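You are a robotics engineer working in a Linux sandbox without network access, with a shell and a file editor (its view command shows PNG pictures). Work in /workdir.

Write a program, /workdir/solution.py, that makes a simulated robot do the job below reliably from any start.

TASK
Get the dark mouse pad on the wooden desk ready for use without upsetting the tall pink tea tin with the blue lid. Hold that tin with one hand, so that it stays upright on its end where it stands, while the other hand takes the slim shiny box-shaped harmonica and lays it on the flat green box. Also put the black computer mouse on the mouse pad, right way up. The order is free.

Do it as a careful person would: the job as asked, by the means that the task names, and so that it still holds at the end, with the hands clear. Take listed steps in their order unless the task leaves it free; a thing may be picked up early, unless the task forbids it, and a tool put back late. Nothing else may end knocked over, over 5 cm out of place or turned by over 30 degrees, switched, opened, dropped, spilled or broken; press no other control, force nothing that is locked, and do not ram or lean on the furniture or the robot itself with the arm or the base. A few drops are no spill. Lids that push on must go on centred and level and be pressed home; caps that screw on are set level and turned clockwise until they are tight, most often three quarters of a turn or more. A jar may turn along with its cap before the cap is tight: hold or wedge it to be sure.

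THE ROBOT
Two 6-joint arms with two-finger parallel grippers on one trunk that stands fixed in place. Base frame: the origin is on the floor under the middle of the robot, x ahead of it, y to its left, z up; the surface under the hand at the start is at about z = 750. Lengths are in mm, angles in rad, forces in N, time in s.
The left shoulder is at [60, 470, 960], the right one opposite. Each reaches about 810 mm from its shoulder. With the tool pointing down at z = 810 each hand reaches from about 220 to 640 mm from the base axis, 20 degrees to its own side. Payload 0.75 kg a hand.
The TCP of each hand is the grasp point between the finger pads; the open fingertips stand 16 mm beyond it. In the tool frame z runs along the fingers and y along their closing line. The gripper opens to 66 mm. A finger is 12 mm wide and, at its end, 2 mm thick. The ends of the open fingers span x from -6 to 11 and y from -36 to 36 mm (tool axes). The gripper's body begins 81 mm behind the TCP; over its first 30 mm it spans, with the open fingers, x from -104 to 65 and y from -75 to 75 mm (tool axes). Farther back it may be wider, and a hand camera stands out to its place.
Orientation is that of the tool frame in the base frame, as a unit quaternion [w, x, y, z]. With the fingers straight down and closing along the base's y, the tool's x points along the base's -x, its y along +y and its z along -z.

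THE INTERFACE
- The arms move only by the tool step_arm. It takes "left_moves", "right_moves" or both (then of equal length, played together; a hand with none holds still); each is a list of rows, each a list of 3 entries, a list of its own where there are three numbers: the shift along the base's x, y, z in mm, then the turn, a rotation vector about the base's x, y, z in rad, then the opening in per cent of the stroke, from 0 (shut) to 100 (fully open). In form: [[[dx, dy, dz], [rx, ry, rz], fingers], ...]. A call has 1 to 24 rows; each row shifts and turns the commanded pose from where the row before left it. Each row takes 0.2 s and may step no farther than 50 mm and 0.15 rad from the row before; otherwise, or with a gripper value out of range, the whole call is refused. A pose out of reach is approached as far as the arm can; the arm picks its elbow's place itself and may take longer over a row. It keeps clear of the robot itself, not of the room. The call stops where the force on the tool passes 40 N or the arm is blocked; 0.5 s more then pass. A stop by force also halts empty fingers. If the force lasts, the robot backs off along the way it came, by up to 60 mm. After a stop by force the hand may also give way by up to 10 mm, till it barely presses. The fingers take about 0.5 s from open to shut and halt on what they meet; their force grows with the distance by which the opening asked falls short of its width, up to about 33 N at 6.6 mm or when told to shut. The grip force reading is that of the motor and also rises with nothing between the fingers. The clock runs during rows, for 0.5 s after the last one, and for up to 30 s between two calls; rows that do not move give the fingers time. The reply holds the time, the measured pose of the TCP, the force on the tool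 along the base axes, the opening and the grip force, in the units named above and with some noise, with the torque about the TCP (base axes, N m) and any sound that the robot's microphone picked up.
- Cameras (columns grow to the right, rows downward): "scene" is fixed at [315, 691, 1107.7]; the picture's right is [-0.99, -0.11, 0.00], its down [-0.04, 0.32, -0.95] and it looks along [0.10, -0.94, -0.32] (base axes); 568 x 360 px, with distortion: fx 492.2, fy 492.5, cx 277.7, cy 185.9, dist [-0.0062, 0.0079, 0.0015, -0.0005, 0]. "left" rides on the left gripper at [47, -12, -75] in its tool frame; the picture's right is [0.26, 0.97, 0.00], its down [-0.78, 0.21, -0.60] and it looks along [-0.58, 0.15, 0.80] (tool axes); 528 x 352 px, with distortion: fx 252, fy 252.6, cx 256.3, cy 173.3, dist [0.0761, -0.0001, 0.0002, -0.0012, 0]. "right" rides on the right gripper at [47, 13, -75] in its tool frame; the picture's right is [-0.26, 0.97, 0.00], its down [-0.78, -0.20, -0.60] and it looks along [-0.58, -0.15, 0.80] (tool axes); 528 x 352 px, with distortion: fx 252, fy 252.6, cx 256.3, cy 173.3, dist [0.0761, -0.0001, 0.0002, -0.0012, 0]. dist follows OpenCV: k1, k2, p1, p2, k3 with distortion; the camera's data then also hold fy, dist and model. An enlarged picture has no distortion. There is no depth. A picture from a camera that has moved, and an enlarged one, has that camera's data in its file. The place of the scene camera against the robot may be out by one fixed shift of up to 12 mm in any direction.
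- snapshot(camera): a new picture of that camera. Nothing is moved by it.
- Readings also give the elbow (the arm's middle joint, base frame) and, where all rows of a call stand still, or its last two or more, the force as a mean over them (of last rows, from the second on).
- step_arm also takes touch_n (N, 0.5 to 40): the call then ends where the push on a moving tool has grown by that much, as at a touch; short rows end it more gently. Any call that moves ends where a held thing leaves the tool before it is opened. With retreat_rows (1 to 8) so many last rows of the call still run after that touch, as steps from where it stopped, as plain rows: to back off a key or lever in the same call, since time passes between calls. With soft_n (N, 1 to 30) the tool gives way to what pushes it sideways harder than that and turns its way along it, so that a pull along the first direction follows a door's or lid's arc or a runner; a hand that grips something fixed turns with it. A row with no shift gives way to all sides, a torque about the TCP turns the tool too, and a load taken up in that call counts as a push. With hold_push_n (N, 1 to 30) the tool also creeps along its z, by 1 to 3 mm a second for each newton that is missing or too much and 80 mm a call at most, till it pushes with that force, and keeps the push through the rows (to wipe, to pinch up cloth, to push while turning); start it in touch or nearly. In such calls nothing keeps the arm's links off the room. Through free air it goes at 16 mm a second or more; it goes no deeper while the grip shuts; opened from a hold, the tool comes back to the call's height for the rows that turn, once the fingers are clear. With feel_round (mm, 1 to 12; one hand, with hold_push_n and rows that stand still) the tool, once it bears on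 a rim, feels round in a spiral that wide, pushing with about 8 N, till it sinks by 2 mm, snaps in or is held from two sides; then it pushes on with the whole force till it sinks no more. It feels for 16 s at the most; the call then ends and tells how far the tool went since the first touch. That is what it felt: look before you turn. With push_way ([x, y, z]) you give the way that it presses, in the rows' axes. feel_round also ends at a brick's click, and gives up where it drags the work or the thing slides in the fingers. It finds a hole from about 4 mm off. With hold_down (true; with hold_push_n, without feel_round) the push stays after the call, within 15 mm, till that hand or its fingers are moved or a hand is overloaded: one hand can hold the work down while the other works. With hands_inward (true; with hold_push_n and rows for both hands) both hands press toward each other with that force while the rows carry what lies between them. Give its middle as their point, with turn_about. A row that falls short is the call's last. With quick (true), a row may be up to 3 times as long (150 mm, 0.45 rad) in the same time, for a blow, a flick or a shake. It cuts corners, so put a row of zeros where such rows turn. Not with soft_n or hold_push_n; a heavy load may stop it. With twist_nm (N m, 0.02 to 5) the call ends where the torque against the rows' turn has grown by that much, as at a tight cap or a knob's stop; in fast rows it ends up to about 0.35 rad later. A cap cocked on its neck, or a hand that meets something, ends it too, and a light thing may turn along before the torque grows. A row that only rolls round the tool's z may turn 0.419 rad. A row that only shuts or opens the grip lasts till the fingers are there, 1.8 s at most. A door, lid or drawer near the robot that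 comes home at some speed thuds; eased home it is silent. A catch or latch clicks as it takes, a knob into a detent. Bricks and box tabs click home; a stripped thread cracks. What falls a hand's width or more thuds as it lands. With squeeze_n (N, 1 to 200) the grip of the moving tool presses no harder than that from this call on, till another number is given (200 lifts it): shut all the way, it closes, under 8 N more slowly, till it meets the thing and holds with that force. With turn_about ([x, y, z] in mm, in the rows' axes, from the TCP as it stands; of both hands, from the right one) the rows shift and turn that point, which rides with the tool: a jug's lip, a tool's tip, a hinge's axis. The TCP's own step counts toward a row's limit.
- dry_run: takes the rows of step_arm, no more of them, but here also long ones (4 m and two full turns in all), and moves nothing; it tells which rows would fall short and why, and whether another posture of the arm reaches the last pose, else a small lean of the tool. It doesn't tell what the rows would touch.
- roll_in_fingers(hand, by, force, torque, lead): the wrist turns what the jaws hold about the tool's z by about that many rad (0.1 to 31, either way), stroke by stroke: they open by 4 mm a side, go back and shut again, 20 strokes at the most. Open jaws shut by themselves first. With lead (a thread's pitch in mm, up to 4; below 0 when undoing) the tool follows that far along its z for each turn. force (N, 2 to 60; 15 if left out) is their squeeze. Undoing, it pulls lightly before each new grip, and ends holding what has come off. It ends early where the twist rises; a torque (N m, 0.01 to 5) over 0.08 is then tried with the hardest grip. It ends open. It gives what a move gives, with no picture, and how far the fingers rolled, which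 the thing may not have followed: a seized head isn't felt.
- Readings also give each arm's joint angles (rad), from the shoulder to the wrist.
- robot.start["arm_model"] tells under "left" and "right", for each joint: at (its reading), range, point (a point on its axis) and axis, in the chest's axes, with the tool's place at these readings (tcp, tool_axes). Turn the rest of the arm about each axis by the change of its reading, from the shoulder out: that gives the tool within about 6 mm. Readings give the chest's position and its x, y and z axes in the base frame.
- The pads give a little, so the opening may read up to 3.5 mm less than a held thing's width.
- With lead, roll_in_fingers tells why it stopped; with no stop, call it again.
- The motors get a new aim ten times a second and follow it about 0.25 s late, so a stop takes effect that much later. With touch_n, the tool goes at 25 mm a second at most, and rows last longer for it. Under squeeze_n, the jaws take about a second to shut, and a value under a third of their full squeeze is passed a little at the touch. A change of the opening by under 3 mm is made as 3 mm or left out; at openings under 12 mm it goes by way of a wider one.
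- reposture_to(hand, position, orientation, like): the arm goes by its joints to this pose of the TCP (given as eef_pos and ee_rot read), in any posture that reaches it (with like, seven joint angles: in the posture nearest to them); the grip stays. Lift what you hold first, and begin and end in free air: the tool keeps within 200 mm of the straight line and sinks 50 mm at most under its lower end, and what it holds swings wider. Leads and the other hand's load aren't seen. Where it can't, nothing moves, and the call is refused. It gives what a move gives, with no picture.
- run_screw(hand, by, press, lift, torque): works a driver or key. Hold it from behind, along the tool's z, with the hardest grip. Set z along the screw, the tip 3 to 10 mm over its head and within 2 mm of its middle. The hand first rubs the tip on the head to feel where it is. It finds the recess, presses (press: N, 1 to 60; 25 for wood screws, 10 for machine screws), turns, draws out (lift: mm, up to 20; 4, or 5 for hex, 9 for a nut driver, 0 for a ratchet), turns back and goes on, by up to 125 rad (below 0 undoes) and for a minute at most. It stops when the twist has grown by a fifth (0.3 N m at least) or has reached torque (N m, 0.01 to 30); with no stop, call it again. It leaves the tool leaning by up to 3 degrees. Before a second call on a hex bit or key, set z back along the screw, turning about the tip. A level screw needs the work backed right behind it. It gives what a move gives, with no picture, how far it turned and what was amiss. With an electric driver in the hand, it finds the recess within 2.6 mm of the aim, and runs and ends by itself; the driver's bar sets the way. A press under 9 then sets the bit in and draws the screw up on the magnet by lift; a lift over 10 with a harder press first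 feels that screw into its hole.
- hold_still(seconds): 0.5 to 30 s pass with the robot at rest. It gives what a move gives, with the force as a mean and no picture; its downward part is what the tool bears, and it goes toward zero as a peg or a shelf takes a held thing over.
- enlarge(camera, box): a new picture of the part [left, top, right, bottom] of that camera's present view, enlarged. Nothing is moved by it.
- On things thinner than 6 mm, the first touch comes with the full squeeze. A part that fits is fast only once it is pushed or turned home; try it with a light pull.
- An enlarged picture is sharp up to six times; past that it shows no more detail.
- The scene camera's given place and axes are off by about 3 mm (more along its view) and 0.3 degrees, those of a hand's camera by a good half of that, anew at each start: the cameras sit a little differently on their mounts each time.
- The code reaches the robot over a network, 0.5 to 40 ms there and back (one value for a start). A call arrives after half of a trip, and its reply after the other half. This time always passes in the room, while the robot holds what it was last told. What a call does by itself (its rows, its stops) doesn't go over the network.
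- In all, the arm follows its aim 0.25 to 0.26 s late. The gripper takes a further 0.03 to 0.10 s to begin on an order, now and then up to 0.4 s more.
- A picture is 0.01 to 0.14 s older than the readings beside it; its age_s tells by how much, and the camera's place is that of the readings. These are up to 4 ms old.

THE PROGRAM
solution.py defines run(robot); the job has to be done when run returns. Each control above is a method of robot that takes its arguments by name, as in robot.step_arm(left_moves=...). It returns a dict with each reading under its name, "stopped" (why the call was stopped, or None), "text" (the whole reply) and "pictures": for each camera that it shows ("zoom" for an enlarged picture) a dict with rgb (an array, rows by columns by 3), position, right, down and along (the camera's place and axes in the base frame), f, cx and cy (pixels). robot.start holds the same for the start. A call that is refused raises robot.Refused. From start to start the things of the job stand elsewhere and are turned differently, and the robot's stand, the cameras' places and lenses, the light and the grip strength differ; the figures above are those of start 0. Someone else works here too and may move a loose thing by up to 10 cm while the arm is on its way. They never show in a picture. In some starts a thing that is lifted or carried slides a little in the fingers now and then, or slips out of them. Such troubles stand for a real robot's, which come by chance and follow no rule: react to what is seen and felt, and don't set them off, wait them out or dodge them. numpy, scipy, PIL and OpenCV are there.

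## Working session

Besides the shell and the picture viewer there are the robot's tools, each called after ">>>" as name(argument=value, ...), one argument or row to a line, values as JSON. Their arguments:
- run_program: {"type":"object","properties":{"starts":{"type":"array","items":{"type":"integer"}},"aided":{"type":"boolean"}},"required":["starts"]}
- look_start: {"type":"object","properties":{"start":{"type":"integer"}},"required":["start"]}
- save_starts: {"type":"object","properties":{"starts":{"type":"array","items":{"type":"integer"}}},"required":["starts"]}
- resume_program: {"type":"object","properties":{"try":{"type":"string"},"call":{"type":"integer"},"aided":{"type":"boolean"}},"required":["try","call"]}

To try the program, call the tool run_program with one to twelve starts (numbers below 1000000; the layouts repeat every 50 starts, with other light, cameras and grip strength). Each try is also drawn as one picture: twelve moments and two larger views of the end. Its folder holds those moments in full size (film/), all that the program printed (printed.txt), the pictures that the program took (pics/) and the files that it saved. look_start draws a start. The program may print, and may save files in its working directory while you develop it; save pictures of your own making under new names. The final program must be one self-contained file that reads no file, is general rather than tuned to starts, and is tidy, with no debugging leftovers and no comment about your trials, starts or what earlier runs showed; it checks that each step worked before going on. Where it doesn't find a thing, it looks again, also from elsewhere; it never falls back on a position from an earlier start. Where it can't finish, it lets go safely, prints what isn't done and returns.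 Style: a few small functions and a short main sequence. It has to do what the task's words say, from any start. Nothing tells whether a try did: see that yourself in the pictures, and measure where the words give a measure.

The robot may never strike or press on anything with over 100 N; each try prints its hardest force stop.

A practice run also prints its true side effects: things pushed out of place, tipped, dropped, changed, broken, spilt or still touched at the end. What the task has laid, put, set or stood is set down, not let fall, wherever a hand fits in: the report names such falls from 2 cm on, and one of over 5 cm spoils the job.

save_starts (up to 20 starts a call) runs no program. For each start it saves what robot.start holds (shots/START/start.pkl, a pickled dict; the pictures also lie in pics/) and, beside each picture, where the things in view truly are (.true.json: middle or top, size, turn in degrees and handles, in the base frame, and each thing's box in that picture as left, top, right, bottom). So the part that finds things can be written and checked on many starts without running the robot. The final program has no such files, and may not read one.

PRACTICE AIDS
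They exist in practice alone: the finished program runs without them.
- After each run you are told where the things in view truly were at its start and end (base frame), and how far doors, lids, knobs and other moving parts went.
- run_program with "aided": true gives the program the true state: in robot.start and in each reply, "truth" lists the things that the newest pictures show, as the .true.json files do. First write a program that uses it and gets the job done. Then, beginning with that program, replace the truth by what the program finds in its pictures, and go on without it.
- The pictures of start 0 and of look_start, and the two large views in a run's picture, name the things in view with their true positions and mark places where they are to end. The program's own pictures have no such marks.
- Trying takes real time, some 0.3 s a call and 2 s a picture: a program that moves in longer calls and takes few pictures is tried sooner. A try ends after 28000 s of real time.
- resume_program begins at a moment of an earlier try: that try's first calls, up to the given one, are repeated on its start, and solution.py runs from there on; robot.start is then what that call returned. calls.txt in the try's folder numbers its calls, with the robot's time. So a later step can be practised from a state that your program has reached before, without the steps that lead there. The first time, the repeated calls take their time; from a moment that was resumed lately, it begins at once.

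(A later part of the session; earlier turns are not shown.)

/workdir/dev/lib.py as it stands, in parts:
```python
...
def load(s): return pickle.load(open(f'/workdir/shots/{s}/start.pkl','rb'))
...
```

>>> run_program(
  starts=[46,48,96,98,70,27],
  aided=true,
)

```text
start 46: the program ran to its end; ended at 529 s after 174 calls; force stops 0; side effects: none; picture: runs/037_start46/film.png
truly, at the start (base frame, mm): tea tin middle [588.0, 194.0, 809.0], turned 172.0 degrees; harmonica middle [477.0, 23.0, 763.0], turned 97.0 degrees; green string box middle [402.0, -116.0, 755.0], turned -31.0 degrees; wireless mouse middle [608.0, -111.0, 769.0], turned 3.0 degrees; mouse pad top [555.0, 141.0, 753.0], turned -90.0 degrees; mobile phone middle [386.0, 780.0, 754.0], turned -78.0 degrees; computer glass door middle [542.0, -207.0, 958.0], turned to 0.0 degrees (shut 0.0, open 42.0); orange usb stick middle [374.0, 855.0, 754.0], turned -71.0 degrees; toy robot middle [413.0, -231.0, 820.0], turned -140.0 degrees; boom upper arm middle [518.0, 530.0, 965.0], turned to 0.0 degrees (shut -12.0, open 45.0); boom upper link middle [533.0, 546.0, 945.0], turned to 0.0 degrees (shut -12.0, open 45.0); string winder head middle [495.0, 814.0, 757.0], turned to 0.0 degrees (shut 0.0, open 360.0); furry clip microphone middle [567.0, 580.0, 1009.0], turned -90.0 degrees; upper case fan middle [455.0, -410.0, 986.0], turned to 0.0 degrees (shut 0.0, open 360.0); guitar tuner middle [430.0, 920.0, 758.0], turned -98.0 degrees; green string box flap middle [402.0, -117.0, 761.0], turned to -0.0 degrees (shut 0.0, open 150.0)
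truly, at the end (base frame, mm): tea tin middle [596.0, 194.0, 809.0], turned 170.0 degrees; harmonica middle [402.0, -119.0, 772.0], turned -76.0 degrees; green string box middle [402.0, -116.0, 755.0], turned -31.0 degrees; wireless mouse middle [515.0, 87.0, 772.0], turned 136.0 degrees; mouse pad top [558.0, 141.0, 753.0], turned -90.0 degrees; foam windscreen middle [344.0, 342.0, 981.0], turned 136.0 degrees; microphone middle [337.0, 337.0, 949.0], turned to -0.0 degrees (shut -25.0, open 25.0); boom head middle [389.0, 397.0, 903.0], turned to -0.0 degrees (shut -45.0, open 12.0); microphone cable middle [345.0, 346.0, 868.0]; microphone plug middle [319.0, 323.0, 866.0], turned -90.0 degrees; boom upper arm middle [518.0, 530.0, 965.0], turned to 0.0 degrees (shut -12.0, open 45.0); upper case fan middle [455.0, -410.0, 986.0], turned to 0.0 degrees (shut 0.0, open 360.0); boom upper link middle [533.0, 546.0, 945.0], turned to 0.0 degrees (shut -12.0, open 45.0); furry clip microphone middle [567.0, 580.0, 1009.0], turned -90.0 degrees; toy robot middle [413.0, -231.0, 820.0], turned -140.0 degrees; lower case fan middle [455.0, -410.0, 864.0], turned to 0.0 degrees (shut 0.0, open 360.0)
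truly, parts that move: computer glass door turns from 0 (shut) to 42 (open) degrees: 0 at the start, 0 to 0 on the way, 0 at the end; boom upper arm turns from -12 (shut) to 45 (open) degrees: 0 at the start, 0 to 0 on the way, 0 at the end; boom upper link turns from -12 (shut) to 45 (open) degrees: 0 at the start, 0 to 0 on the way, 0 at the end; string winder head turns from 0 (shut) to 360 (open) degrees: 0 at the start, 0 to 0 on the way, 0 at the end; upper case fan turns from 0 (shut) to 360 (open) degrees: 0 at the start, 0 to 0 on the way, 0 at the end; green string box flap turns from 0 (shut) to 150 (open) degrees: -0 at the start, -0 to -0 on the way, -0 at the end; control key slides from 0 (shut) to 4 (open) mm: -0 at the start, -0 to -0 on the way, -0 at the end; boom elbow turns from -35 (shut) to 15 (open) degrees: -0 at the start, -0 to -0 on the way, -0 at the end

start 48: the program ran to its end; ended at 916 s after 311 calls; force stops 0; side effects: none; picture: runs/037_start48/film.png
truly, at the start (base frame, mm): tea tin middle [485.0, 201.0, 809.0], turned -36.0 degrees; harmonica middle [507.0, 25.0, 763.0], turned -103.0 degrees; green string box middle [444.0, -114.0, 755.0], turned -23.0 degrees; wireless mouse middle [596.0, -124.0, 769.0], turned 10.0 degrees; mouse pad top [555.0, 141.0, 753.0], turned -90.0 degrees; foam windscreen middle [344.0, 342.0, 981.0], turned 136.0 degrees; microphone middle [337.0, 337.0, 949.0], turned to -0.0 degrees (shut -25.0, open 25.0); microphone mute button middle [307.0, 325.0, 925.0], slid to -0.0 (shut 0.0, open 2.0); toy robot middle [414.0, -229.0, 820.0], turned -140.0 degrees; computer glass door middle [543.0, -206.0, 958.0], turned to 0.0 degrees (shut 0.0, open 42.0); microphone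 plug middle [319.0, 323.0, 866.0], turned -90.0 degrees; lid middle [485.0, 201.0, 860.0], turned -36.0 degrees; green string box flap middle [444.0, -115.0, 761.0], turned to -0.0 degrees (shut 0.0, open 150.0); boom head middle [389.0, 397.0, 903.0], turned to -0.0 degrees (shut -45.0, open 12.0); mouse forward button middle [565.0, -114.0, 769.0], slid to -0.0 (shut 0.0, open 1.0); mouse back button middle [567.0, -130.0, 769.0], slid to -0.0 (shut 0.0, open 1.0)
truly, at the end (base frame, mm): tea tin middle [486.0, 198.0, 809.0], turned -36.0 degrees; harmonica middle [446.0, -116.0, 772.0], turned 134.0 degrees; green string box middle [452.0, -108.0, 755.0], turned -22.0 degrees; wireless mouse middle [515.0, 79.0, 772.0], turned 123.0 degrees; mouse pad top [556.0, 140.0, 753.0], turned -90.0 degrees; foam windscreen middle [344.0, 342.0, 981.0], turned 136.0 degrees; microphone middle [337.0, 337.0, 949.0], turned to -0.0 degrees (shut -25.0, open 25.0); boom head middle [389.0, 397.0, 903.0], turned to -0.0 degrees (shut -45.0, open 12.0); microphone cable middle [345.0, 346.0, 868.0]; microphone plug middle [319.0, 323.0, 866.0], turned -90.0 degrees; boom upper arm middle [518.0, 530.0, 965.0], turned to 0.0 degrees (shut -12.0, open 45.0); upper case fan middle [455.0, -408.0, 986.0], turned to 0.0 degrees (shut 0.0, open 360.0); boom upper link middle [533.0, 546.0, 945.0], turned to 0.0 degrees (shut -12.0, open 45.0); toy robot middle [414.0, -229.0, 820.0], turned -140.0 degrees; lower case fan middle [455.0, -408.0, 864.0], turned to 0.0 degrees (shut 0.0, open 360.0); computer glass door middle [543.0, -206.0, 958.0], turned to 0.0 degrees (shut 0.0, open 42.0)
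truly, parts that move: microphone turns from -25 (shut) to 25 (open) degrees: -0 at the start, -0 to -0 on the way, -0 at the end; microphone mute button slides from 0 (shut) to 2 (open) mm: -0 at the start, -0 to -0 on the way, -0 at the end; computer glass door turns from 0 (shut) to 42 (open) degrees: 0 at the start, 0 to 0 on the way, 0 at the end; green string box flap turns from 0 (shut) to 150 (open) degrees: -0 at the start, -0 to -0 on the way, -0 at the end; boom head turns from -45 (shut) to 12 (open) degrees: -0 at the start, -0 to -0 on the way, -0 at the end; mouse forward button slides from 0 (shut) to 1 (open) mm: -0 at the start, -0 to -0 on the way, -0 at the end; mouse back button slides from 0 (shut) to 1 (open) mm: -0 at the start, -0 to -0 on the way, -0 at the end; forward arrow key slides from 0 (shut) to 4 (open) mm: -0 at the start, -0 to -0 on the way, -0 at the end

start 96: the program ran to its end; ended at 649 s after 220 calls; force stops 0; side effects: none; picture: runs/037_start96/film.png
truly, at the start (base frame, mm): tea tin middle [588.0, 194.0, 809.0], turned 172.0 degrees; harmonica middle [477.0, 23.0, 763.0], turned 97.0 degrees; green string box middle [402.0, -116.0, 755.0], turned -31.0 degrees; wireless mouse middle [608.0, -111.0, 769.0], turned 3.0 degrees; mouse pad top [555.0, 141.0, 753.0], turned -90.0 degrees; foam windscreen middle [344.0, 342.0, 981.0], turned 136.0 degrees; microphone middle [337.0, 337.0, 949.0], turned to -0.0 degrees (shut -25.0, open 25.0); lid middle [588.0, 194.0, 860.0], turned 172.0 degrees; forward arrow key middle [534.0, 317.0, 778.0], slid to -0.0 (shut 0.0, open 4.0); end key middle [553.0, 317.0, 780.0], slid to -0.0 (shut 0.0, open 4.0); down arrow key middle [534.0, 336.0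, 778.0], slid to -0.0 (shut 0.0, open 4.0); up arrow key middle [553.0, 336.0, 780.0], slid to -0.0 (shut 0.0, open 4.0); page down key middle [572.0, 316.0, 782.0], slid to -0.0 (shut 0.0, open 4.0); back arrow key middle [535.0, 356.0, 778.0], slid to -0.0 (shut 0.0, open 4.0); page up key middle [591.0, 316.0, 784.0], slid to -0.0 (shut 0.0, open 4.0); second shift key middle [554.0, 362.0, 780.0], slid to -0.0 (shut 0.0, open 4.0)
truly, at the end (base frame, mm): tea tin middle [594.0, 193.0, 809.0], turned 170.0 degrees; harmonica middle [405.0, -115.0, 772.0], turned -77.0 degrees; green string box middle [402.0, -116.0, 755.0], turned -31.0 degrees; wireless mouse middle [521.0, 71.0, 772.0], turned 120.0 degrees; mouse pad top [557.0, 141.0, 753.0], turned -90.0 degrees; foam windscreen middle [344.0, 342.0, 981.0], turned 136.0 degrees; microphone middle [337.0, 337.0, 949.0], turned to -0.0 degrees (shut -25.0, open 25.0); boom head middle [389.0, 397.0, 903.0], turned to -0.0 degrees (shut -45.0, open 12.0); microphone cable middle [345.0, 346.0, 868.0]; microphone plug middle [319.0, 323.0, 866.0], turned -90.0 degrees; upper case fan middle [455.0, -410.0, 986.0], turned to 0.0 degrees (shut 0.0, open 360.0); boom upper link middle [533.0, 546.0, 945.0], turned to 0.0 degrees (shut -12.0, open 45.0); toy robot middle [413.0, -231.0, 820.0], turned -140.0 degrees; lower case fan middle [455.0, -410.0, 864.0], turned to 0.0 degrees (shut 0.0, open 360.0); computer glass door middle [542.0, -207.0, 958.0], turned to 0.0 degrees (shut 0.0, open 42.0); glass-sided computer middle [549.0, -340.0, 941.0], turned -90.0 degrees
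truly, parts that move: microphone turns from -25 (shut) to 25 (open) degrees: -0 at the start, -0 to -0 on the way, -0 at the end; forward arrow key slides from 0 (shut) to 4 (open) mm: -0 at the start, -0 to -0 on the way, -0 at the end; end key slides from 0 (shut) to 4 (open) mm: -0 at the start, -0 to -0 on the way, -0 at the end; down arrow key slides from 0 (shut) to 4 (open) mm: -0 at the start, -0 to -0 on the way, -0 at the end; up arrow key slides from 0 (shut) to 4 (open) mm: -0 at the start, -0 to -0 on the way, -0 at the end; page down key slides from 0 (shut) to 4 (open) mm: -0 at the start, -0 to -0 on the way, -0 at the end; back arrow key slides from 0 (shut) to 4 (open) mm: -0 at the start, -0 to -0 on the way, -0 at the end; page up key slides from 0 (shut) to 4 (open) mm: -0 at the start, -0 to -0 on the way, -0 at the end

start 98: the program ran to its end; ended at 880 s after 308 calls; force stops 0; side effects: none; picture: runs/037_start98/film.png
truly, at the start (base frame, mm): tea tin middle [485.0, 201.0, 809.0], turned -36.0 degrees; harmonica middle [507.0, 25.0, 763.0], turned -103.0 degrees; green string box middle [444.0, -114.0, 755.0], turned -23.0 degrees; wireless mouse middle [596.0, -124.0, 769.0], turned 10.0 degrees; mouse pad top [555.0, 141.0, 753.0], turned -90.0 degrees; foam windscreen middle [344.0, 342.0, 981.0], turned 136.0 degrees; microphone middle [337.0, 337.0, 949.0], turned to -0.0 degrees (shut -25.0, open 25.0); microphone mute button middle [307.0, 325.0, 925.0], slid to -0.0 (shut 0.0, open 2.0); computer glass door middle [542.0, -207.0, 958.0], turned to 0.0 degrees (shut 0.0, open 42.0); toy robot middle [413.0, -231.0, 820.0], turned -140.0 degrees; green string box flap middle [444.0, -115.0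, 761.0], turned to -0.0 degrees (shut 0.0, open 150.0); microphone plug middle [319.0, 323.0, 866.0], turned -90.0 degrees; lid middle [485.0, 201.0, 860.0], turned -36.0 degrees; mouse forward button middle [565.0, -114.0, 769.0], slid to -0.0 (shut 0.0, open 1.0); mouse back button middle [567.0, -130.0, 769.0], slid to -0.0 (shut 0.0, open 1.0); main mouse button middle [575.0, -96.0, 774.0], slid to -0.0 (shut 0.0, open 1.0)
truly, at the end (base frame, mm): tea tin middle [480.0, 189.0, 809.0], turned -35.0 degrees; harmonica middle [446.0, -108.0, 772.0], turned 110.0 degrees; green string box middle [458.0, -108.0, 755.0], turned -22.0 degrees; wireless mouse middle [527.0, 55.0, 772.0], turned 123.0 degrees; mouse pad top [554.0, 137.0, 753.0], turned -89.0 degrees; foam windscreen middle [344.0, 342.0, 981.0], turned 136.0 degrees; microphone middle [337.0, 337.0, 949.0], turned to -0.0 degrees (shut -25.0, open 25.0); computer power button middle [417.0, -440.0, 1134.0], slid to -0.0 (shut 0.0, open 2.0); microphone plug middle [319.0, 323.0, 866.0], turned -90.0 degrees; boom upper arm middle [518.0, 530.0, 965.0], turned to 0.0 degrees (shut -12.0, open 45.0); upper case fan middle [455.0, -410.0, 986.0], turned to 0.0 degrees (shut 0.0, open 360.0); boom upper link middle [533.0, 546.0, 945.0], turned to 0.0 degrees (shut -12.0, open 45.0); furry clip microphone middle [567.0, 580.0, 1009.0], turned -90.0 degrees; toy robot middle [413.0, -231.0, 820.0], turned -140.0 degrees; lower case fan middle [455.0, -410.0, 864.0], turned to 0.0 degrees (shut 0.0, open 360.0); computer glass door middle [542.0, -207.0, 958.0], turned to 0.0 degrees (shut 0.0, open 42.0)
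truly, parts that move: microphone turns from -25 (shut) to 25 (open) degrees: -0 at the start, -0 to -0 on the way, -0 at the end; microphone mute button slides from 0 (shut) to 2 (open) mm: -0 at the start, -0 to -0 on the way, -0 at the end; computer glass door turns from 0 (shut) to 42 (open) degrees: 0 at the start, 0 to 0 on the way, 0 at the end; green string box flap turns from 0 (shut) to 150 (open) degrees: -0 at the start, -0 to -0 on the way, -0 at the end; mouse forward button slides from 0 (shut) to 1 (open) mm: -0 at the start, -0 to -0 on the way, -0 at the end; mouse back button slides from 0 (shut) to 1 (open) mm: -0 at the start, -0 to -0 on the way, -0 at the end; main mouse button slides from 0 (shut) to 1 (open) mm: -0 at the start, -0 to -0 on the way, -0 at the end; forward arrow key slides from 0 (shut) to 4 (open) mm: -0 at the start, -0 to -0 on the way, -0 at the end

start 70: the program ran to its end; ended at 390 s after 142 calls; force stops 0; side effects: none; picture: runs/037_start70/film.png
truly, at the start (base frame, mm): tea tin middle [561.0, 175.0, 809.0], turned 63.0 degrees; harmonica middle [569.0, 28.0, 763.0], turned 130.0 degrees; green string box middle [391.0, -159.0, 755.0], turned -144.0 degrees; wireless mouse middle [622.0, -150.0, 769.0], turned 177.0 degrees; mouse pad top [555.0, 91.0, 753.0], turned -90.0 degrees; microphone middle [337.0, 287.0, 949.0], turned to -0.0 degrees (shut -25.0, open 25.0); foam windscreen middle [344.0, 292.0, 981.0], turned 136.0 degrees; microphone plug middle [319.0, 273.0, 866.0], turned -90.0 degrees; microphone cable middle [345.0, 296.0, 868.0]; lid middle [561.0, 175.0, 860.0], turned 63.0 degrees; boom head middle [389.0, 347.0, 903.0], turned to -0.0 degrees (shut -45.0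, open 12.0); green string box flap middle [390.0, -158.0, 761.0], turned to -0.0 degrees (shut 0.0, open 150.0); toy robot middle [413.0, -281.0, 820.0], turned -140.0 degrees; computer glass door middle [542.0, -257.0, 958.0], turned to 0.0 degrees (shut 0.0, open 42.0); forward arrow key middle [534.0, 267.0, 778.0], slid to -0.0 (shut 0.0, open 4.0); mouse pad middle [555.0, 91.0, 751.0], turned -89.0 degrees
truly, at the end (base frame, mm): tea tin middle [559.0, 168.0, 809.0], turned 64.0 degrees; harmonica middle [390.0, -165.0, 772.0], turned -99.0 degrees; green string box middle [391.0, -159.0, 755.0], turned -144.0 degrees; wireless mouse middle [529.0, 31.0, 772.0], turned -59.0 degrees; mouse pad top [554.0, 89.0, 753.0], turned -90.0 degrees; foam windscreen middle [344.0, 292.0, 981.0], turned 136.0 degrees; microphone middle [337.0, 287.0, 949.0], turned to -0.0 degrees (shut -25.0, open 25.0); boom head middle [389.0, 347.0, 903.0], turned to -0.0 degrees (shut -45.0, open 12.0); boom upper arm middle [518.0, 480.0, 965.0], turned to 0.0 degrees (shut -12.0, open 45.0); microphone cable middle [345.0, 296.0, 868.0]; microphone plug middle [319.0, 273.0, 866.0], turned -90.0 degrees; boom upper link middle [533.0, 496.0, 945.0], turned to 0.0 degrees (shut -12.0, open 45.0); toy robot middle [413.0, -281.0, 820.0], turned -140.0 degrees; lower case fan middle [455.0, -460.0, 864.0], turned to 0.0 degrees (shut 0.0, open 360.0); computer glass door middle [542.0, -257.0, 958.0], turned to 0.0 degrees (shut 0.0, open 42.0); mobile phone middle [386.0, 730.0, 754.0], turned -78.0 degrees
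truly, parts that move: microphone turns from -25 (shut) to 25 (open) degrees: -0 at the start, -0 to -0 on the way, -0 at the end; boom head turns from -45 (shut) to 12 (open) degrees: -0 at the start, -0 to -0 on the way, -0 at the end; green string box flap turns from 0 (shut) to 150 (open) degrees: -0 at the start, -0 to -0 on the way, -0 at the end; computer glass door turns from 0 (shut) to 42 (open) degrees: 0 at the start, 0 to 0 on the way, 0 at the end; forward arrow key slides from 0 (shut) to 4 (open) mm: -0 at the start, -0 to -0 on the way, -0 at the end; end key slides from 0 (shut) to 4 (open) mm: -0 at the start, -0 to -0 on the way, -0 at the end; down arrow key slides from 0 (shut) to 4 (open) mm: -0 at the start, -0 to -0 on the way, -0 at the end; up arrow key slides from 0 (shut) to 4 (open) mm: -0 at the start, -0 to -0 on the way, -0 at the end

start 27: the program ran to its end; ended at 523 s after 165 calls; force stops 1, the hardest at 40 N; side effects: none; picture: runs/037_start27/film.png
truly, at the start (base frame, mm): tea tin middle [424.0, 47.0, 809.0], turned -27.0 degrees; harmonica middle [560.0, 56.0, 763.0], turned -4.0 degrees; green string box middle [338.0, -143.0, 755.0], turned -83.0 degrees; wireless mouse middle [517.0, -125.0, 769.0], turned -77.0 degrees; mouse pad top [505.0, 91.0, 753.0], turned -90.0 degrees; lid middle [424.0, 47.0, 860.0], turned -27.0 degrees; microphone middle [287.0, 287.0, 949.0], turned to -0.0 degrees (shut -25.0, open 25.0); foam windscreen middle [294.0, 292.0, 981.0], turned 136.0 degrees; computer glass door middle [492.0, -257.0, 958.0], turned to 0.0 degrees (shut 0.0, open 42.0); microphone plug middle [269.0, 273.0, 866.0], turned -90.0 degrees; microphone cable middle [295.0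, 296.0, 868.0]; mouse pad middle [505.0, 91.0, 751.0], turned -89.0 degrees; forward arrow key middle [484.0, 268.0, 778.0], slid to -0.0 (shut 0.0, open 4.0); toy robot middle [363.0, -281.0, 820.0], turned -140.0 degrees; end key middle [503.0, 267.0, 780.0], slid to -0.0 (shut 0.0, open 4.0); page down key middle [522.0, 266.0, 782.0], slid to -0.0 (shut 0.0, open 4.0)
truly, at the end (base frame, mm): tea tin middle [436.0, 40.0, 809.0], turned -36.0 degrees; harmonica middle [341.0, -140.0, 772.0], turned 41.0 degrees; green string box middle [338.0, -143.0, 755.0], turned -83.0 degrees; wireless mouse middle [571.0, -9.0, 772.0], turned -53.0 degrees; mouse pad top [509.0, 91.0, 753.0], turned -90.0 degrees; foam windscreen middle [294.0, 292.0, 981.0], turned 136.0 degrees; microphone middle [287.0, 287.0, 949.0], turned to -0.0 degrees (shut -25.0, open 25.0); boom head middle [339.0, 347.0, 903.0], turned to -0.0 degrees (shut -45.0, open 12.0); boom upper arm middle [468.0, 480.0, 965.0], turned to 0.0 degrees (shut -12.0, open 45.0); furry clip microphone middle [517.0, 530.0, 1009.0], turned -90.0 degrees; boom upper link middle [483.0, 496.0, 945.0], turned to 0.0 degrees (shut -12.0, open 45.0); microphone cable middle [295.0, 296.0, 868.0]; toy robot middle [363.0, -281.0, 820.0], turned -140.0 degrees; microphone plug middle [269.0, 273.0, 866.0], turned -90.0 degrees; computer glass door middle [492.0, -257.0, 958.0], turned to 0.0 degrees (shut 0.0, open 42.0); lower case fan middle [405.0, -460.0, 864.0], turned to 0.0 degrees (shut 0.0, open 360.0)
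truly, parts that move: microphone turns from -25 (shut) to 25 (open) degrees: -0 at the start, -0 to -0 on the way, -0 at the end; computer glass door turns from 0 (shut) to 42 (open) degrees: 0 at the start, 0 to 0 on the way, 0 at the end; forward arrow key slides from 0 (shut) to 4 (open) mm: -0 at the start, -0 to -0 on the way, -0 at the end; end key slides from 0 (shut) to 4 (open) mm: -0 at the start, -0 to -0 on the way, -0 at the end; page down key slides from 0 (shut) to 4 (open) mm: -0 at the start, -0 to -0 on the way, -0 at the end; down arrow key slides from 0 (shut) to 4 (open) mm: -0 at the start, -0 to -0 on the way, -0 at the end; up arrow key slides from 0 (shut) to 4 (open) mm: -0 at the start, -0 to -0 on the way, -0 at the end; boom head turns from -45 (shut) to 12 (open) degrees: -0 at the start, -0 to -0 on the way, -0 at the end
```

```bash
cd /workdir/dev; export OMP_NUM_THREADS=1 OPENBLAS_NUM_THREADS=1; cat a.txt; python pe.py 037; python gb.py 037; cat > ck.py <<'E'
"""clicks and moved controls"""
import pickle,sys,glob,numpy as np
for d in sorted(sum([glob.glob(f'../runs/{r}_start*') for r in sys.argv[1:]],[])):
    ev=[]
    for s in pickle.load(open(d+'/steps.pkl','rb')):
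        x={k:round(v,1) for k,v in s['truth'].items() if np.isscalar(v) and abs(v)>.25}
        if x and (not ev or ev[-1][2]!=x): ev.append((s['views'],round(s['t']),x))
        if s['r'].get('heard'): ev.append((s['views'],round(s['t']),s['r']['heard']))
    print(d[8:],ev)
E
python ck.py 037; grep -v "^\[[0-9]\]\|^\[1[0-5]\]" ../runs/037_start48/notes.txt | cut -c1-170
```

```text
0 mou 22 (1: -42 38 lean 0.35 h 8 gap 9 over 0.34) 0
1 mou 73 (1: -42 -38 lean 0.44 h 12 gap 10 over 0.39) 0
5 mou 150 (10: -42 -70 lean 0.51 h 15 gap 9 over 0.46) 0
7 mou 44 (2: -42 54 lean 0.60 h 17 gap 9 over 0.42) 0
11 mou 212 (11: -6 90 lean 0.81 h 29 gap 4 over 0.67) 1
12 mou 52 (2: -42 38 lean 0.52 h 13 gap 9 over 0.45) 1
13 mou 799 (5: -42 -70 lean 0.70 h 21 gap 10 over 0.58) 1
17 mou 32 (2: -42 -38 lean 0.72 h 10 gap 10 over -0.30) 2
18 mou 526 (12: -42 70 lean 0.90 h 21 gap 6 over 0.64) 5
20 mou 1087 (8: -42 -90 lean 0.80 h 21 gap 7 over 0.58) 1
23 mou 22 (2: -42 54 lean 0.85 h 17 gap 10 over -0.11) 1
26 mou 52 (2: -42 38 lean 0.51 h 21 gap 8 over 0.47) 0
27 har 9
28 mou 159 (4: -42 54 lean 0.63 h 21 gap 7 over 0.50) 1
29 mou 9 (2: -42 38 lean 0.60 h 16 gap 9 over 0.28) 1
30 mou 88 (3: -42 54 lean 0.88 h 21 gap 11 over -0.19) 4
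31 mou 319 (1: -42 -38 lean 0.48 h 9 gap 10 over 0.36) 0
34 mou 1174 (46: -42 -90 lean 0.90 h 21 gap 8 over 0.59) 1
35 mou 110 (3: -18 -38 lean 0.62 h 24 gap 9 over 0.45) 1
36 mou 18 (1: 42 -38 lean 0.66 h 14 gap 10 over 0.00) 1
37 mou 9 (1: -42 38 lean 0.76 h 17 gap 11 over -0.00) 1
38 mou 97 (1: -42 70 lean 0.45 h 8 gap 10 over -0.18) 2
39 mou 203 (8: -42 54 lean 0.79 h 20 gap 7 over 0.63) 1
40 mou 57 (1: -42 -22 lean 0.42 h 9 gap 10 over 0.23) 1
42 mou 48 (3: -18 -54 lean 0.60 h 23 gap 10 over 0.43) 0
44 mou 89 (3: -42 54 lean 0.56 h 20 gap 8 over 0.52) 0
46 mou 1224 (33: -6 90 lean 0.87 h 29 gap 8 over 0.73) 100 (2: -42 -90 lean 0.58 h 10 gap 10 over -0.18) 2
47 mou 136 (2: -42 -38 lean 0.62 h 16 gap 10 over 0.34) 1
48 mou 1109 (14: -6 38 lean 0.89 h 29 gap 10 over 0.69) 375 (2: -42 -54 lean 0.74 h 13 gap 10 over -0.20) 6
49 mou 111 (5: -18 -54 lean 0.71 h 29 gap 7 over 0.43) 1
037_start27 har    0   22 lean 0.66 oh -0.14 h 10.9 z 12.3 10.4 cost 12.20 turn -0.08 of  0.00 shift  19 of  22 []
037_start46 mou   -6   90 lean 0.93 oh  1.12 h 29.0 z 30.8 31.3 cost 59.81 turn -0.15 of  0.00 shift  61 of  90 []
037_start46 mou  -42  -90 lean 0.76 oh -0.06 h 17.2 z 18.5 13.4 cost  7.81 turn  1.05 of  1.10 shift  56 of  44 []
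037_start46 mou  -42  -38 lean 0.87 oh  0.57 h 17.8 z 16.5 17.2 cost  4.91 turn  0.50 of  0.46 shift  26 of  19 []
037_start48 mou   -6   38 lean 0.85 oh  1.00 h 29.0 z 28.7 26.0 cost 62.98 turn -0.16 of  0.00 shift  22 of  38 ['second mouse button']
037_start48 mou  -42  -90 lean 0.78 oh  0.12 h 15.7 z 15.5 15.7 cost 27.11 turn  0.98 of  1.10 shift  61 of  44 []
037_start48 mou   42   38 lean 0.76 oh  0.72 h 16.7 z 16.2 18.1 cost 29.04 turn  0.16 of  0.46 shift  13 of  19 ['second mouse button']
037_start70 mou  -42  -90 lean 0.79 oh  0.94 h 21.0 z 20.6 22.7 cost  8.99 turn  0.89 of  1.10 shift  61 of  44 []
037_start96 mou   -6   70 lean 0.89 oh  1.07 h 29.0 z 29.0 30.7 cost 64.95 turn -0.11 of  0.00 shift  45 of  70 ['second mouse button']
037_start96 mou  -42  -90 lean 0.82 oh -0.12 h 20.2 z 21.2 14.2 cost 38.06 turn  1.03 of  1.10 shift  55 of  44 []
037_start96 mou   -6   38 lean 0.85 oh  1.05 h 29.0 z 30.2 29.5 cost 14.50 turn  0.02 of  0.00 shift  25 of  38 ['second mouse button']
037_start98 mou   -6   38 lean 0.88 oh  1.02 h 29.0 z 29.4 29.2 cost 62.89 turn -0.03 of  0.00 shift  12 of  38 []
037_start98 mou   -6   38 lean 0.84 oh  0.97 h 28.9 z 28.9 24.9 cost 54.07 turn -0.17 of  0.00 shift  16 of  38 ['second mouse button']
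037_start98 mou  -42  -90 lean 0.77 oh  0.15 h 20.6 z 19.3 18.9 cost 15.50 turn  1.04 of  1.10 shift  55 of  44 []
037_start98 mou   -6   22 lean 0.83 oh  0.84 h 28.6 z 29.1 19.7 cost 11.30 turn -0.05 of  0.00 shift  17 of  22 []
037_start98 mou   -6   38 lean 0.80 oh  0.71 h 29.0 z 31.1 13.1 cost  7.65 turn -0.13 of  0.00 shift  42 of  38 []
037_start27 tip [-21.   0.   3.] pitch  0.61 roll -0.01 skew -0.05 xfront -1 x19 -32 0.0 0.0 0.0 0.0 0.0 0.0 0.0 | 61 61 61 61 61 61 61
037_start46 tip [-19.   6.   7.] pitch -0.82 roll -0.07 skew  0.00 xfront -1 x19  -6 0.0 0.0 0.0 0.0 0.0 0.0 0.0 | 60 60 60 60 60 60 60
037_start48 tip [-18.   5.   7.] pitch -0.85 roll -0.14 skew  0.00 xfront  1 x19  -4 0.0 0.0 0.0 0.0 0.0 0.0 0.0 | 60 60 60 60 60 60 60
037_start70 tip [-11.  -4.   5.] pitch  0.51 roll -0.00 skew -0.05 xfront -1 x19 -19 0.0 0.0 0.0 0.0 0.1 0.1 0.1 | 62 62 62 62 62 62 62
037_start96 tip [-20.   3.   5.] pitch -0.75 roll -0.00 skew  0.04 xfront -1 x19  -7 0.0 0.0 0.0c 0.1 | 61 61 0 0
037_start96 tip [-17.   3.   6.] pitch -0.76 roll -0.02 skew  0.02 xfront -1 x19  -5 0.0 0.0 0.0 0.0 0.0 0.0 0.0 0.0 | 61 60 57 57 57 57 57 57
037_start98 tip [-16.   3.   5.] pitch -0.75 roll -0.05 skew  0.01 xfront  1 x19  -2 0.0 0.0 0.0 0.0 0.0 0.0 0.0 | 61 61 61 61 61 61 61
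037_start27 []
037_start46 []
037_start48 [(18, 272, {'second mouse button': 0.8}), (18, 272, 'click'), (18, 273, {'second mouse button': 0.8}), (36, 573, {'second mouse button': 1.2}), (36, 573, 'click, click, click'), (36, 574, {'second mouse button': 1.2})]
037_start70 []
037_start96 [(26, 447, {'second mouse button': 0.3}), (30, 521, 'click, click, click, click'), (32, 555, 'click')]
037_start98 [(23, 351, {'second mouse button': 1.2}), (23, 351, 'click, click, click, click'), (23, 352, {'second mouse button': 1.2}), (23, 353, {'second mouse button': 1.1}), (40, 654, 'click')]
[16] close tin [-3.56 -5.89  0.    0.  ] [-3.02 -4.63] 0.79 0.46
[16] grasp mouse 0.74 [  0.88  -0.09  -0.15  -0.01 -12.06] 1082.37
[16] shove (-6, 38, array([-0.39,  0.85, -0.02, 29.  ,  3.08])) 62.98
[17] close mouse [0. 0. 0. 0.] [0. 0.] 0 0.00
[18] close mouse [-0.33  0.28  0.   -0.01] [-0.2   0.22] 0.78 1.00
[19] close mouse [15.59  2.51  0.   -0.16] [12.85  4.41] 0.81 1.00
[21] search mouse [ 571.18 -129.9   750.      1.58] [0.78, 0.66]
[21] grasp mouse 0.74 [ -0.44   0.14  -0.15   0.02 -12.95] 645.52
[21] shove (-6, 22, array([-0.46,  0.85, -0.2 , 26.29,  8.1 ])) 57.74
[22] close mouse [0. 0. 0. 0.] [0. 0.] 0 0.00
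[23] close mouse [ 0.52 -1.1   0.   -0.02] [ 0.27 -0.95] 0.81 1.00
[24] close mouse [19.27 -0.48  0.   -0.03] [16.09  2.01] 0.82 1.00
[26] search mouse [ 567.64 -129.82  750.      1.55] [0.78, 0.65]
[26] grasp mouse 0.63 [ -0.18   0.15  -0.15   0.01 -13.  ] 527.24
[26] shove (-6, 22, array([-0.49,  0.8 , -0.23, 29.  ,  8.5 ])) 52.84
[27] close mouse [0. 0. 0. 0.] [0. 0.] 0 0.00
[28] close mouse [-0.04 -0.38  0.    0.  ] [-0.08 -0.34] 0.82 1.00
[29] close mouse [16.49 -2.27  0.   -0.08] [13.51 -0.04] 0.85 1.00
[31] search mouse [ 561.09 -131.18  750.      1.49] [0.82, 0.66]
[31] grasp mouse 0.69 [ -0.29   0.17  -0.15   0.02 -12.96] 487.66
[31] shove (-42, -90, array([-0.49,  0.78,  1.8 , 15.71,  5.51])) 27.11
[32] close mouse [ 1.2   0.41  0.   -0.01] [0.77 0.19] 0.70 1.00
[33] close mouse [ 7.71 17.32  0.   -0.12] [ 6.05 17.1 ] 0.77 1.00
[35] search mouse [609.68 -94.58 750.     2.47] [0.77, 0.58]
[35] grasp mouse 0.72 [ -0.97   0.63  -0.15   0.02 -12.  ] 3783.84
[35] shove (42, 38, array([ 0.02,  0.76,  0.62, 16.66,  9.89])) 29.04
[36] close mouse [-2.98  2.44  0.    0.02] [-1.17  1.76] 0.56 0.24
[37] close mouse [10.59  2.13  0.   -0.28] [7.01 2.66] 0.72 1.00
[39] search mouse [ 610.85 -107.98  750.      2.63] [0.75, 0.62]
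[39] grasp mouse 0.69 [  0.35   0.7   -0.15   0.02 -12.  ] 37.68
[39] shove (-6, 22, array([-0.12,  0.87, -2.55, 29.  ,  4.99])) 15.86
[40] close mouse [-2.23 -0.5   0.    0.01] [-2.23 -0.5 ] 0.64 0.91
[41] close mouse [ 9.5  12.37  0.   -0.02] [ 9.48 12.39] 0.72 1.00
[43] search mouse [ 608.9  -115.08  750.      2.62] [0.77, 0.62, 0.45, 0.37]
[43] grasp mouse 0.68 [  0.08   0.84  -0.15   0.02 -12.04] 6.94
[44] close mouse [-0.56  0.36  0.   -0.01] [-0.08  0.09] 0.41 0.91
[44] down [-0.37  1.9  -4.75] [-19.8 -19.9  10.7]
[44] closed 59.9 19.8 -5.19
[44] carry [-0.6  -0.64  1.09  2.4   4.61  0.    0.18  0.06] 1.28
[44] set [-1.7   3.79  2.54 -6.28 -0.01] [ -6.3 -12.5   7.8] 59.9
[45] close pad [-1.78 -1.46  0.    0.01] [-0.83 -1.27] 0.86 0.39
[46] close mouse [-2.46 -1.84  0.   -0.02] [-2.07 -1.66] 0.61 1.00
[47] close box [3.21 2.81 0.   0.  ] [3.22 2.8 ] 0.68 0.96
[48] close harmonica [ 0.22 10.59  0.    0.17] [ 0.69 10.06] 0.06 1.00
[50] search harmonica [ 439.49 -116.38  761.     -1.18] []
[52] search harmonica [495.49 -90.38 761.     2.39] [0.46]
[52] awkward 0.08
[52] tin grip [0.8  0.62 0.   0.28] 0.00
[53] close tin [ 0.07 -2.83  0.    0.02] [ 0.05 -2.18] 0.85 1.00
[53] pressed 7.71 [-1.35  1.3  -4.57] [-7.1  5.6  9.7] 54.8
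[53] held [-1.44 -0.38 -2.39] [-3.3  0.5 13.6] 48.3 7.8
[53] grasp harmonica 0.10 [ 0.91  0.19 -0.01 -0.01  1.33] 0.08
[54] close harmonica [ 0.27 -1.47  0.   -0.03] [-0.04 -1.12] 0.78 1.00
[54] down [-0.06  0.52 -4.09] [-12.9 -12.4   7. ]
[54] closed 27.5 19.7 -3.51
[54] carry [ -0.26  -0.31   0.   -10.08   6.49   0.     0.31   0.16] 6.98
[54] set [ 0.03 -1.42 -0.42 -0.   -0.  ] [-0.6 -0.1  6.2] 27.3
[55] close box [6.09 4.25 0.   0.  ] [6.14 4.16] 0.88 0.80
[56] close harmonica [-2.1  -0.31  0.   -0.02] [-2.04 -0.39] 0.88 1.00
[56] tin after [464.1  179.05 862.96] [-1.1 -0.9 12. ] 48.1 7.7
[57] close tin [ 2.7   3.76  0.   -0.03] [2.03 2.78] 0.80 0.50
```

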